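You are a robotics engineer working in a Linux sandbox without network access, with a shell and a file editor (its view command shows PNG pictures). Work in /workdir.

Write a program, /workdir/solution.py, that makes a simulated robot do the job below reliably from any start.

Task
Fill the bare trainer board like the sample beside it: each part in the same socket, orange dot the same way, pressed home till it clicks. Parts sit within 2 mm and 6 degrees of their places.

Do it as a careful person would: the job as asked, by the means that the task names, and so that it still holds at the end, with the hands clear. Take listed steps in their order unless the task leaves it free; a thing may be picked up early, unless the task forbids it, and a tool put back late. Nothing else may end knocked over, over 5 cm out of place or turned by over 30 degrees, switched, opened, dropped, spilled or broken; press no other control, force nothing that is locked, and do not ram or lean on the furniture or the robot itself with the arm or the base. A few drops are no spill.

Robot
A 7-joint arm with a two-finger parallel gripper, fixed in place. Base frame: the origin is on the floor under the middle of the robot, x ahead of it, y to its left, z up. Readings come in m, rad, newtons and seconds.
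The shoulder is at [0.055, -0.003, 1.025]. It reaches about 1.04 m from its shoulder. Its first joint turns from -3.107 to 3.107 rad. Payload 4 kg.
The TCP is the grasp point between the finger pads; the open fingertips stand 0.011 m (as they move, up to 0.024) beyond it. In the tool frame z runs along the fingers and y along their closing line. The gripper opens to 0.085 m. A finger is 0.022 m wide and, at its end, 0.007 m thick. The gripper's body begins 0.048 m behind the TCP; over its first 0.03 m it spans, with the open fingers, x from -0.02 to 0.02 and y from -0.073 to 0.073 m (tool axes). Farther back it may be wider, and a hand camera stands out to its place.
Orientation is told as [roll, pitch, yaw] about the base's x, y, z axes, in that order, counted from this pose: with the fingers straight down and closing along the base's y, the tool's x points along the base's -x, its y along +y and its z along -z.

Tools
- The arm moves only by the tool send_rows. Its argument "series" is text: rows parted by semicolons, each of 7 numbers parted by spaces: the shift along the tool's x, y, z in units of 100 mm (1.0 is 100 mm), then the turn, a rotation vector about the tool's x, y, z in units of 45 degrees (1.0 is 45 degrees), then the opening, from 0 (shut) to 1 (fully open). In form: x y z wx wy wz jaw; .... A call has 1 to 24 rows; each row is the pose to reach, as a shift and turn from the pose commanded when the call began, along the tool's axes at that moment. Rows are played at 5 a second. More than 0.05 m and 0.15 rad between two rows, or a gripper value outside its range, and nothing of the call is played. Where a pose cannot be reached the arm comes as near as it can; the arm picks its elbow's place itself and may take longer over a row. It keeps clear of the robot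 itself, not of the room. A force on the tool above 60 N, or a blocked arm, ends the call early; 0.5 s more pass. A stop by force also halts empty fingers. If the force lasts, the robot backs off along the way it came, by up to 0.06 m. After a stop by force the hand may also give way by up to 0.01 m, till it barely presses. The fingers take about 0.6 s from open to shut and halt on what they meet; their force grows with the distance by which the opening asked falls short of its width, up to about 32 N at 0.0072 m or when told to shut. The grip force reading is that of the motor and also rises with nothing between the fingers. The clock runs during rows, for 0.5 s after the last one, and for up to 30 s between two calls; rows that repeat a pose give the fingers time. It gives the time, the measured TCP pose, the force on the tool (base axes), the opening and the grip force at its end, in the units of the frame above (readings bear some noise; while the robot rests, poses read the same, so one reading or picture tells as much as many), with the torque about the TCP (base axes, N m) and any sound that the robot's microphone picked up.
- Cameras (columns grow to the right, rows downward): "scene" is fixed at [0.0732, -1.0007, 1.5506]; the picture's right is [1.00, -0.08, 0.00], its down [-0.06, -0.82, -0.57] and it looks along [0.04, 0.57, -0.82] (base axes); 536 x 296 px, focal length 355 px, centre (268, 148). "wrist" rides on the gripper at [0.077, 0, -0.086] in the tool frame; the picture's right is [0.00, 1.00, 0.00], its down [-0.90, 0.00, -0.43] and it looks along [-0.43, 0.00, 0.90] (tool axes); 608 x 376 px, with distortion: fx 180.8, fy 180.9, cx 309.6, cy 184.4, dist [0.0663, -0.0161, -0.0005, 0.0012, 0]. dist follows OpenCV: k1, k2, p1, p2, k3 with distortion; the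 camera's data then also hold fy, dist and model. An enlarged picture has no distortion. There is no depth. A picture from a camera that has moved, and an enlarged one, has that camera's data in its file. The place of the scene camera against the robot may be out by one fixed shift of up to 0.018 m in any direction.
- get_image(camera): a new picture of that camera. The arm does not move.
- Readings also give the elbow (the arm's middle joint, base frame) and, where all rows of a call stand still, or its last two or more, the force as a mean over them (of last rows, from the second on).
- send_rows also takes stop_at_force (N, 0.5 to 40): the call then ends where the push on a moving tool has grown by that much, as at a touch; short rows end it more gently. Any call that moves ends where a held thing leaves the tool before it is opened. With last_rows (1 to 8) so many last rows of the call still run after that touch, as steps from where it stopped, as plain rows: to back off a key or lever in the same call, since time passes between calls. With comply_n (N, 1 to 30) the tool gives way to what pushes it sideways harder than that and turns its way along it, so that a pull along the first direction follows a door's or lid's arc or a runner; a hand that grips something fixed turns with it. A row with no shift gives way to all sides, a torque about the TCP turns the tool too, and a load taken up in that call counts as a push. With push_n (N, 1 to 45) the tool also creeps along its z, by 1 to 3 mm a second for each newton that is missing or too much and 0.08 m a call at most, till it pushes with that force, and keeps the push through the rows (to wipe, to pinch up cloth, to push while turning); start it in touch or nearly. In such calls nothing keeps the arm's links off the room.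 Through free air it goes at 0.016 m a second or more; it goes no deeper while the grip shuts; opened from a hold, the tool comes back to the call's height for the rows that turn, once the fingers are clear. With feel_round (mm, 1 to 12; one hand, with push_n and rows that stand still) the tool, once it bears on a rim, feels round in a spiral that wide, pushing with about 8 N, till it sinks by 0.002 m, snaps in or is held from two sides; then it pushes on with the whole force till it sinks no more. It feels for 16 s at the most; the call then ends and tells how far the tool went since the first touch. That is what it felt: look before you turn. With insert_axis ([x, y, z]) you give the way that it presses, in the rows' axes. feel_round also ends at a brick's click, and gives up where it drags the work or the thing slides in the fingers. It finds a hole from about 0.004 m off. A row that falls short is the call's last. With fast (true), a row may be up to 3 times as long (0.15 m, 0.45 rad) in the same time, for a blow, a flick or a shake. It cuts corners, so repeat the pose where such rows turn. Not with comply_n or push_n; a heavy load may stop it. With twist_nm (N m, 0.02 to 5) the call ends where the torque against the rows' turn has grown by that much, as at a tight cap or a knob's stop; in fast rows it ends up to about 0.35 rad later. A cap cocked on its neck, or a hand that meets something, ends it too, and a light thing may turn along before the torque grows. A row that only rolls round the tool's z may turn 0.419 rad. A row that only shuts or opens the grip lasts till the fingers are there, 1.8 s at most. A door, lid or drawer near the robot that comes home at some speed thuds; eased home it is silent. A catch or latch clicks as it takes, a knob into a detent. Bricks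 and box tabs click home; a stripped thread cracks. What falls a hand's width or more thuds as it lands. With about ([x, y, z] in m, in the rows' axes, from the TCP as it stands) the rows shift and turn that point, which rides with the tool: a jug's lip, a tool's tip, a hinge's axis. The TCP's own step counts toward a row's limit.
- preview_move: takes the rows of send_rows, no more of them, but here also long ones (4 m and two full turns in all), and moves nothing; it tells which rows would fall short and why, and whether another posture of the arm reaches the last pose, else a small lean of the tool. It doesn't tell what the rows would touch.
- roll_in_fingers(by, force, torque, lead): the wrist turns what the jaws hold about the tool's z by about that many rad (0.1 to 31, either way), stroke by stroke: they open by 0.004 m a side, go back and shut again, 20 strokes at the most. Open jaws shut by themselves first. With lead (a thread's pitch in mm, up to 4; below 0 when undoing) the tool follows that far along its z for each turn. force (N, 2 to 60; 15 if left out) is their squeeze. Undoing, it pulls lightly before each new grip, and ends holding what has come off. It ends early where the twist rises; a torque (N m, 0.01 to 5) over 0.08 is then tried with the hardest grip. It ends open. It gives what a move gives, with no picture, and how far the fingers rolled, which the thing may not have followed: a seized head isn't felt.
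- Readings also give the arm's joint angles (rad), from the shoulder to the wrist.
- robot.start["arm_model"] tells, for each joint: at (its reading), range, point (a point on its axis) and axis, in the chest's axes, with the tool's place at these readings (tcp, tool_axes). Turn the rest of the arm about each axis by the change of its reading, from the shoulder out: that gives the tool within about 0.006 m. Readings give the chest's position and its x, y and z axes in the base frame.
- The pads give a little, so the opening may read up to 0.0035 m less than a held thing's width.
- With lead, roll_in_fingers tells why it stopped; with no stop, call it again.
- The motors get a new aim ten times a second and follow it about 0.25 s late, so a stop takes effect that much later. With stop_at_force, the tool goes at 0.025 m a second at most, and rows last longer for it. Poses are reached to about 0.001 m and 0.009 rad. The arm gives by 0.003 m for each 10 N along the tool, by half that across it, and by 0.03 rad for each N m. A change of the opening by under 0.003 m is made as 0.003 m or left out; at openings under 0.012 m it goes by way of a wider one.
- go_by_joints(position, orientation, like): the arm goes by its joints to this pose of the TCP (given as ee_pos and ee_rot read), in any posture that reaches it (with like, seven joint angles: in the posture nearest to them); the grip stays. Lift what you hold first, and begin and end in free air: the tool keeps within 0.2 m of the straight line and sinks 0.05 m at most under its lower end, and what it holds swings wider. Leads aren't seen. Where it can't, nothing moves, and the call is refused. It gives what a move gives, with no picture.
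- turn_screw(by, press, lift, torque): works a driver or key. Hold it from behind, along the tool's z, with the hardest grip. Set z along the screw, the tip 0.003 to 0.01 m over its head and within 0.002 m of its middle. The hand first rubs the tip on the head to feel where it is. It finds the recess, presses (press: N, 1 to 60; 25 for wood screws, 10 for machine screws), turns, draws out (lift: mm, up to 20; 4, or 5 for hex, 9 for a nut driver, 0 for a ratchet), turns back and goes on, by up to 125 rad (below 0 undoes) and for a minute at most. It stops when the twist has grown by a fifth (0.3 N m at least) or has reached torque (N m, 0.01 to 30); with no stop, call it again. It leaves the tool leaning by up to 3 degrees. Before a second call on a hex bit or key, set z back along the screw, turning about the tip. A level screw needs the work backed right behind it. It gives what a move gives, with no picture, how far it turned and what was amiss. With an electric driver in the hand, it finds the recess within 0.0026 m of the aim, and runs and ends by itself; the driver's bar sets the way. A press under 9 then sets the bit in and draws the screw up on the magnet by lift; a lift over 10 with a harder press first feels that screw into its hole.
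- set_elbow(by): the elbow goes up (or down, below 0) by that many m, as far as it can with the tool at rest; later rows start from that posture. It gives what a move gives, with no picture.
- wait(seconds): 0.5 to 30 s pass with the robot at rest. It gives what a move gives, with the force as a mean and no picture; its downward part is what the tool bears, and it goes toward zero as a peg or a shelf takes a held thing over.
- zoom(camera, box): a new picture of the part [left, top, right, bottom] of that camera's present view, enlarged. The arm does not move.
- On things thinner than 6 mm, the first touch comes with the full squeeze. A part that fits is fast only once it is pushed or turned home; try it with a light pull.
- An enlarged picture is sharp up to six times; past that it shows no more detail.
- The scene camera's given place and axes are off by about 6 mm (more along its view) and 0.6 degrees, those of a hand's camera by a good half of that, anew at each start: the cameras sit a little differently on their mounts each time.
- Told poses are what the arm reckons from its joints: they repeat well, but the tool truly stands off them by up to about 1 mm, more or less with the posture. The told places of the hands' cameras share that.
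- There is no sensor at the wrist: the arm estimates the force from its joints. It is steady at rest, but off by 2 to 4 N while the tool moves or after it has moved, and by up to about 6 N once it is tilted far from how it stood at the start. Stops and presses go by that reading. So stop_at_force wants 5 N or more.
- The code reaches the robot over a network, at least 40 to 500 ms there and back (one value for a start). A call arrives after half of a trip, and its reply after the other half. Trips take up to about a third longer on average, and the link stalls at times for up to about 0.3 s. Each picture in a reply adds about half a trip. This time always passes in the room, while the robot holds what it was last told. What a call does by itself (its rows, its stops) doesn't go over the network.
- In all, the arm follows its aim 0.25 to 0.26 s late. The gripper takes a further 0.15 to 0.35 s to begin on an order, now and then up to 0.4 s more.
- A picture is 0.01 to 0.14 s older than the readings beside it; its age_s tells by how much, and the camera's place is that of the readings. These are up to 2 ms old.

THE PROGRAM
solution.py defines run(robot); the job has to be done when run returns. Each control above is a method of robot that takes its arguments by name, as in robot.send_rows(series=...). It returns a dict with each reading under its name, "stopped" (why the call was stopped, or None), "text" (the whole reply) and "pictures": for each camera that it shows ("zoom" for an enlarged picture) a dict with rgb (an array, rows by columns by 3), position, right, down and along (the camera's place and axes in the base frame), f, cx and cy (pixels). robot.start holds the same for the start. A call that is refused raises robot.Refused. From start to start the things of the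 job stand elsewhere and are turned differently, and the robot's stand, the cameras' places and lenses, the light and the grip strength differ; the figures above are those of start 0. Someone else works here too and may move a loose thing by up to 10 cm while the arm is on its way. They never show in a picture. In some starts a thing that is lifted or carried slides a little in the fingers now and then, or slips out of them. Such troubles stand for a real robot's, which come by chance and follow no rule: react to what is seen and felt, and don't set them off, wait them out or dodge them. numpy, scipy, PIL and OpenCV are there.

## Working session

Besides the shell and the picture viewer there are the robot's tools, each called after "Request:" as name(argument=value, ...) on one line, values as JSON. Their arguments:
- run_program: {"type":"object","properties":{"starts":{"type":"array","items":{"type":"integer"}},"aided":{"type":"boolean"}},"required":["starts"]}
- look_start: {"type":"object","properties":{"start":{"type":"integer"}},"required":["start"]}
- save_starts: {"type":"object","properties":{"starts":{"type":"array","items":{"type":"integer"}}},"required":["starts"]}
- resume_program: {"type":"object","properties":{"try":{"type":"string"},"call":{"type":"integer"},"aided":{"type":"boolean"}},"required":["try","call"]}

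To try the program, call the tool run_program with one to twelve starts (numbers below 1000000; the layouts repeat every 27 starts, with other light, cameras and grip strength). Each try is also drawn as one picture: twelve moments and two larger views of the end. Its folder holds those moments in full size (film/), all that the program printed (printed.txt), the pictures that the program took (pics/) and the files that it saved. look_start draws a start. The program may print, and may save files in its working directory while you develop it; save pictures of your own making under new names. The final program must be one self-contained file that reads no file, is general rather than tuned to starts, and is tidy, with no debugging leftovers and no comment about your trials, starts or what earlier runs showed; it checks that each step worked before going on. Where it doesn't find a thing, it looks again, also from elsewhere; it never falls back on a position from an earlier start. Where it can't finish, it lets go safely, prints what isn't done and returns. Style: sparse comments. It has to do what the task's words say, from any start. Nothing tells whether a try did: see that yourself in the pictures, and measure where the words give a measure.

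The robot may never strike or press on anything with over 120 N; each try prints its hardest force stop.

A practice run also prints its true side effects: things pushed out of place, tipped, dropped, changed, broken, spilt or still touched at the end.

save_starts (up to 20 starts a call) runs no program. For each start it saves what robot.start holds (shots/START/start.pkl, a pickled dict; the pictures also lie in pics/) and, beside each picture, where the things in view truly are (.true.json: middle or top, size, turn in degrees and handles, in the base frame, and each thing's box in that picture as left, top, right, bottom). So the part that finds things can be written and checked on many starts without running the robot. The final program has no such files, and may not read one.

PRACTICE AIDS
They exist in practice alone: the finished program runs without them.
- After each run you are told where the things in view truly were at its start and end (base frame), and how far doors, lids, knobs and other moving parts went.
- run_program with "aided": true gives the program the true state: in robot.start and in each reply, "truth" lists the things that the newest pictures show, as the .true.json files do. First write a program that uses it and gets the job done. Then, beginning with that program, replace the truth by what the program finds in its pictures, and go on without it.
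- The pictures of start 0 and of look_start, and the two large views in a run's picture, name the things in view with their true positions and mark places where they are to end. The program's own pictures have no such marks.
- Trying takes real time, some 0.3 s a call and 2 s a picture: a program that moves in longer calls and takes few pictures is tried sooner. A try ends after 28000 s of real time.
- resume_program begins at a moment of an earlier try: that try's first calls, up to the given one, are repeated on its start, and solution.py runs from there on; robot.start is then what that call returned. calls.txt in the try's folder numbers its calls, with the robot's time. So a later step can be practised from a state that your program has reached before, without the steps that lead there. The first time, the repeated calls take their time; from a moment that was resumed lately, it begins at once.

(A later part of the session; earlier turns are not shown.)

```bash
cd /workdir; ls; ls runs/012_start8 | head -30; ls runs/012_start8/film; head -c 3000 runs/012_start8/log.txt
```

```text
dev
pics
runs
shots
solution.py
start0
calls.txt
film
film.png
job.pkl
log.txt
pics
printed.txt
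solution.py
v001.pkl
v002.pkl
v003.pkl
v004.pkl
v005.pkl
v006.pkl
v007.pkl
v008.pkl
v009.pkl
v010.pkl
v011.pkl
v012.pkl
v013.pkl
v014.pkl
v015.pkl
v016.pkl
v017.pkl
v018.pkl
v019.pkl
v020.pkl
v021.pkl
v022.pkl
00_0s.png
01_26s.png
02_44s.png
03_77s.png
04_95s.png
05_125s.png
06_150s.png
07_193s.png
08_229s.png
09_285s.png
10_334s.png
11_411s.png
   3.5  V1 1 tool P([ -17.3 -521.1 1020.5] y81.3 t0.2) 
   3.5  > calibrate P([  -9.4 -538.1  781.7] y-180.0 t0.0) call 2
   7.2    V2 4 tool P([  35.7 -537.8  864.9] y0.4 t0.1) 
  14.1    V3 4 tool P([ -10.5 -489.   871.1] y89.8 t0.3) 
  20.5    V4 4 tool P([ -56.3 -536.1  871.4] y-179.9 t0.1) 
  20.5    > touch_board P([ -40.9 -538.3  951.1] y-89.6 t25.4) call 17
  30.6      ** send_rows 20 None stopped in row 18: the force on the tool changed by as much as was asked; the commanded pose now lies on the row's line, as far along as the tool got [0.4, 0.1, 1.3] 0.0
  30.6      V5 1 tool P([  41.6 -558.4  805.1] y179.9 t0.1) 
  30.6  < calibrate True
  30.6  > study_sample call 21
  36.1    V6 1 tool P([  -6.9 -517.7 1020.5] y82.7 t0.1) 
  38.8    V7 6 tool P([-185.2 -503.8  879.8] y81.6 t0.2) 
  38.8  > survey call 31
  43.1    V8 4 tool P([  11.7 -385.1  953.9] y89.7 t0.2) 
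  43.1    > scan V8 [  11.4 -412.8  769.4] 0.42 call 36
  43.1    < scan [digit@P([ 100.3 -503.   772.4] y27.5 t0.0), white@P([ 185.9 -452.3  770.9] y35.8 t0.0), relay@P([   6.4 -442.1  772.4] y145.5 t0.0)]
  50.8    V9 4 tool P([  11.8 -604.9  952. ] y89.9 t0.4) 
  50.8    > scan V9 [  11.1 -632.8  769.4] 0.42 call 41
  50.8    < scan [lamp @P([  94.6 -703.4  772.4] y-39.5 t0.0), switc@P([ 153.2 -685.4  772.4] y-13.3 t0.0), batte@P([  94.1 -642.7  772.4] y38.5 t0.0), digit@P([ 135.5 -625.5  772.4] y-143.5 t0.0), oscil@P([ 149.5 -589.6  772.4] y-96.5 t0.0)]
  60.4    V10 4 tool P([ 290.7 -604.2  953.5] y90.1 t0.1) 
  60.4    > scan V10 [ 291.1 -633.2  769.4] 0.42 call 46
  60.4    < scan [switc@P([ 153.1 -685.4  772.4] y-12.3 t0.0), batte@P([  93.6 -642.6  772.4] y39.0 t0.0), digit@P([ 135.2 -625.2  772.4] y-142.8 t0.0), purpl@P([ 297.5 -626.   770.9] y119.0 t0.0), oscil@P([ 148.9 -589.3  772.4] y-96.5 t0.0)]
  70.7    V11 4 tool P([ 291.8 -385.1  952.3] y90.0 t0.2) 
  70.7    > scan V11 [ 291.4 -413.2  769.4] 0.42 call 51
  70.7    < scan [black@P([ 300.  -509.1  770.9] y-41.5 t0.0), white@P([ 186.5 -452.3  770.9] y36.3 t0.0)]
  70.7  > locate digit@P([ 100.3 -503.   772.4] y27.5 t0.0) call 51
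  77.2    V12 1 tool P([  96.1 -454.7  846.7] y94.4 t0.0) 
  77.2    > scan V12 [ 100.3 -503.   772.4] 0.135 call 53
  77.2    < scan [digit@P([ 100.9 -503.7  772.4] y27.5 t0.0)]
  77.2  < locate [digit@P([ 100.9 -503.7  772.4] y27.5 t0.0), arr(8031, 3)]
  77.2  > pick digit@P([ 100.9 -503.7  772.4] y27.5 t0.0) G(c0.0 q1 open22.7 s0 heldP([ 0.  0. 15.] y90.0 t0.0)) call 53
  80.7    V13 1 tool P([ 101.  -503.9  809. ] y117.7 t0.1) 
  85.7    > follow 0.7724 call 59
  85.7      V14 1 tool P([ 100.9 -504.2  787.4] y117.2 t0.1) digit disp in tool [-0.1 -0.2 20.4] yaw -90 tilt 0
  85.7    < follow 0.0001898
  87.2  > insert 0 call 61
  89.1    > check_socket 0 call 62
  89.1      V15 1 tool P([ -64.6 -479.5  827.6] y90.3 t0.1) digit disp in tool [ 0.5  0.5 20.6] yaw -90 tilt 0
  89.1    < check_socket P([  -8.  -535.   781.1] y-0.1 t0.0)
  89.1    > follow call 63
  89.1      V16 1 tool P([
```

View /workdir/start0/pics/000_scene.png

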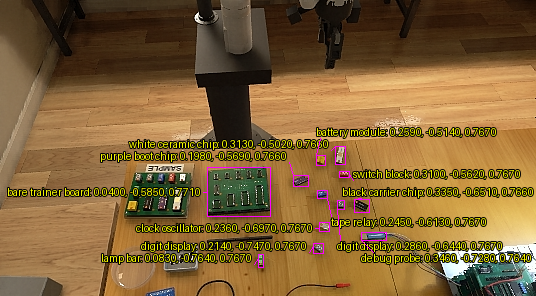

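View /workdir/runs/012_start8/film.png

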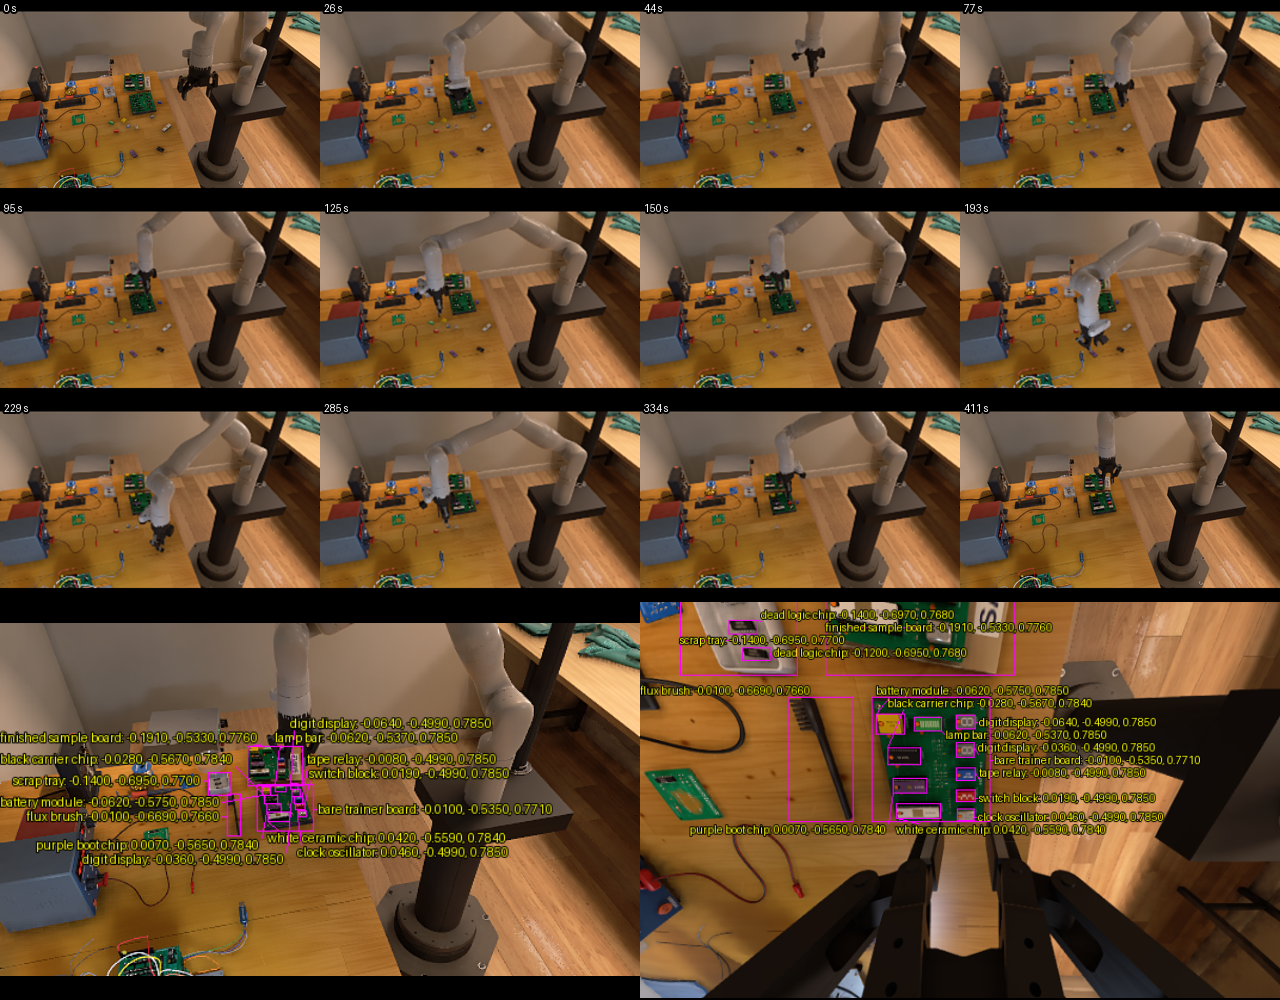

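```bash
cd /workdir/dev; grep -h DROP ../runs/013_*/log.txt | cut -c1-330 | head -50; python3 t9.py
```

```text
 197.9  DROP switch block [232.  -46.3 -14.5] {'name': 'switch block', 'centre': [0.324, -0.532, 0.767], 'size': [0.012, 0.022, 0.013], 'yaw': -137.0, 'tilt': 180, 'foot_top_z': [0.76, 0.773]} 34
 222.1  DROP white chip [ 93.9 -18.3 -15.5] {'name': 'white ceramic chip', 'centre': [0.186, -0.504, 0.766], 'size': [0.018, 0.051, 0.012], 'yaw': 149.0, 'tilt': 0, 'foot_top_z': [0.76, 0.771]} 42
 242.5  DROP oscillator [ 83.9  46.6 -14.5] {'name': 'clock oscillator', 'centre': [0.176, -0.439, 0.767], 'size': [0.013, 0.021, 0.013], 'yaw': 153.0, 'tilt': 0, 'foot_top_z': [0.76, 0.773]} 46
 263.2  DROP purple chip [130.9  63.7 -15.5] {'name': 'purple boot chip', 'centre': [0.223, -0.422, 0.766], 'size': [0.018, 0.036, 0.012], 'yaw': 33.0, 'tilt': 0, 'foot_top_z': [0.76, 0.771]} 50
 295.4  DROP digit display [ 81.9 -10.4  -6.5] {'name': 'digit display', 'centre': [0.174, -0.496, 0.775], 'size': [0.013, 0.019, 0.013], 'yaw': 149.0, 'tilt': 73, 'foot_top_z': [0.763, 0.787]} 54
 334.5  DROP battery module [ 35.  -99.4 -14.5] {'name': 'battery module', 'centre': [0.127, -0.585, 0.767], 'size': [0.018, 0.022, 0.013], 'yaw': -159.0, 'tilt': 180, 'foot_top_z': [0.76, 0.773]} 62
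 371.4  DROP digit display [ 81.9 -10.4  -6.5] {'name': 'digit display', 'centre': [0.174, -0.496, 0.775], 'size': [0.013, 0.019, 0.013], 'yaw': 149.0, 'tilt': 73, 'foot_top_z': [0.763, 0.787]} 70
 198.7  DROP switch block [ 32.4  70.5 -15.8] {'name': 'switch block', 'centre': [0.125, -0.465, 0.766], 'size': [0.012, 0.022, 0.013], 'yaw': 6.0, 'tilt': 90, 'foot_top_z': [0.76, 0.772]} 35
 221.2  DROP relay [167.6 -51.3 -14.8] {'name': 'tape relay', 'centre': [0.26, -0.587, 0.767], 'size': [0.012, 0.021, 0.013], 'yaw': 119.0, 'tilt': 0, 'foot_top_z': [0.76, 0.773]} 43
 253.3  DROP lamp bar [ 81.6 -59.5 -15.8] {'name': 'lamp bar', 'centre': [0.174, -0.595, 0.766], 'size': [0.012, 0.026, 0.013], 'yaw': 163.0, 'tilt': 90, 'foot_top_z': [0.76, 0.772]} 47
 272.8  DROP black chip [ 98.6 -17.4 -15.8] {'name': 'black carrier chip', 'centre': [0.191, -0.553, 0.766], 'size': [0.018, 0.031, 0.012], 'yaw': -154.0, 'tilt': 0, 'foot_top_z': [0.76, 0.771]} 55
 309.2  DROP digit display [-56.5  36.4   3.2] {'name': 'digit display', 'centre': [0.036, -0.499, 0.785], 'size': [0.013, 0.019, 0.013], 'yaw': 180.0, 'tilt': 0, 'foot_top_z': [0.778, 0.792]} 59
 330.0  DROP relay [134.6 -35.4 -14.8] {'name': 'tape relay', 'centre': [0.227, -0.571, 0.767], 'size': [0.012, 0.021, 0.013], 'yaw': 126.0, 'tilt': 0, 'foot_top_z': [0.76, 0.773]} 67
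 222.3  DROP digit display [104.1 -66.8 -15.4] {'name': 'digit display', 'centre': [0.197, -0.602, 0.766], 'size': [0.013, 0.019, 0.013], 'yaw': 31.0, 'tilt': 90, 'foot_top_z': [0.76, 0.773]} 35
 260.9  DROP purple chip [100.4 -17.8 -12.4] {'name': 'purple boot chip', 'centre': [0.193, -0.553, 0.769], 'size': [0.018, 0.036, 0.012], 'yaw': 119.0, 'tilt': 90, 'foot_top_z': [0.76, 0.778]} 43
switch b 90 6.0 | err [ 0.44 -0.89  0.2 ] tilt 89 yaw 83 vote 0.91 share 0.73  1.2s
lamp bar 90 163.0 | err [ 2.43 -0.45 -0.02] tilt 89 yaw 147 vote 0.85 share 0.82  1.2s
digit di 0 180.0 | err [0.99 0.3  1.79] tilt 1 yaw 180 vote 0.97 share 0.81  1.2s
digit di 90 31.0 | err [3.24 0.   0.08] tilt 90 yaw -22 vote 0.85 share 0.57  1.3s
purple b 90 119.0 | err [ 2.33 -0.98 -1.57] tilt 95 yaw 150 vote 0.76 share 0.70  1.3s
switch b 180 -137.0 | err [ 0.22  0.24 -2.22] tilt 179 yaw 45 vote 0.96 share 0.82  1.2s
digit di 73 149.0 | err [ 3.2   1.   -0.02] tilt 59 yaw -160 vote 0.59 share 0.48  1.2s
battery  180 -159.0 | err [ 1.    0.03 -2.41] tilt 180 yaw 21 vote 1.00 share 0.85  1.3s
digit di 73 149.0 | err [ 2.74  0.95 -0.44] tilt 66 yaw -158 vote 0.60 share 0.47  1.2s
```

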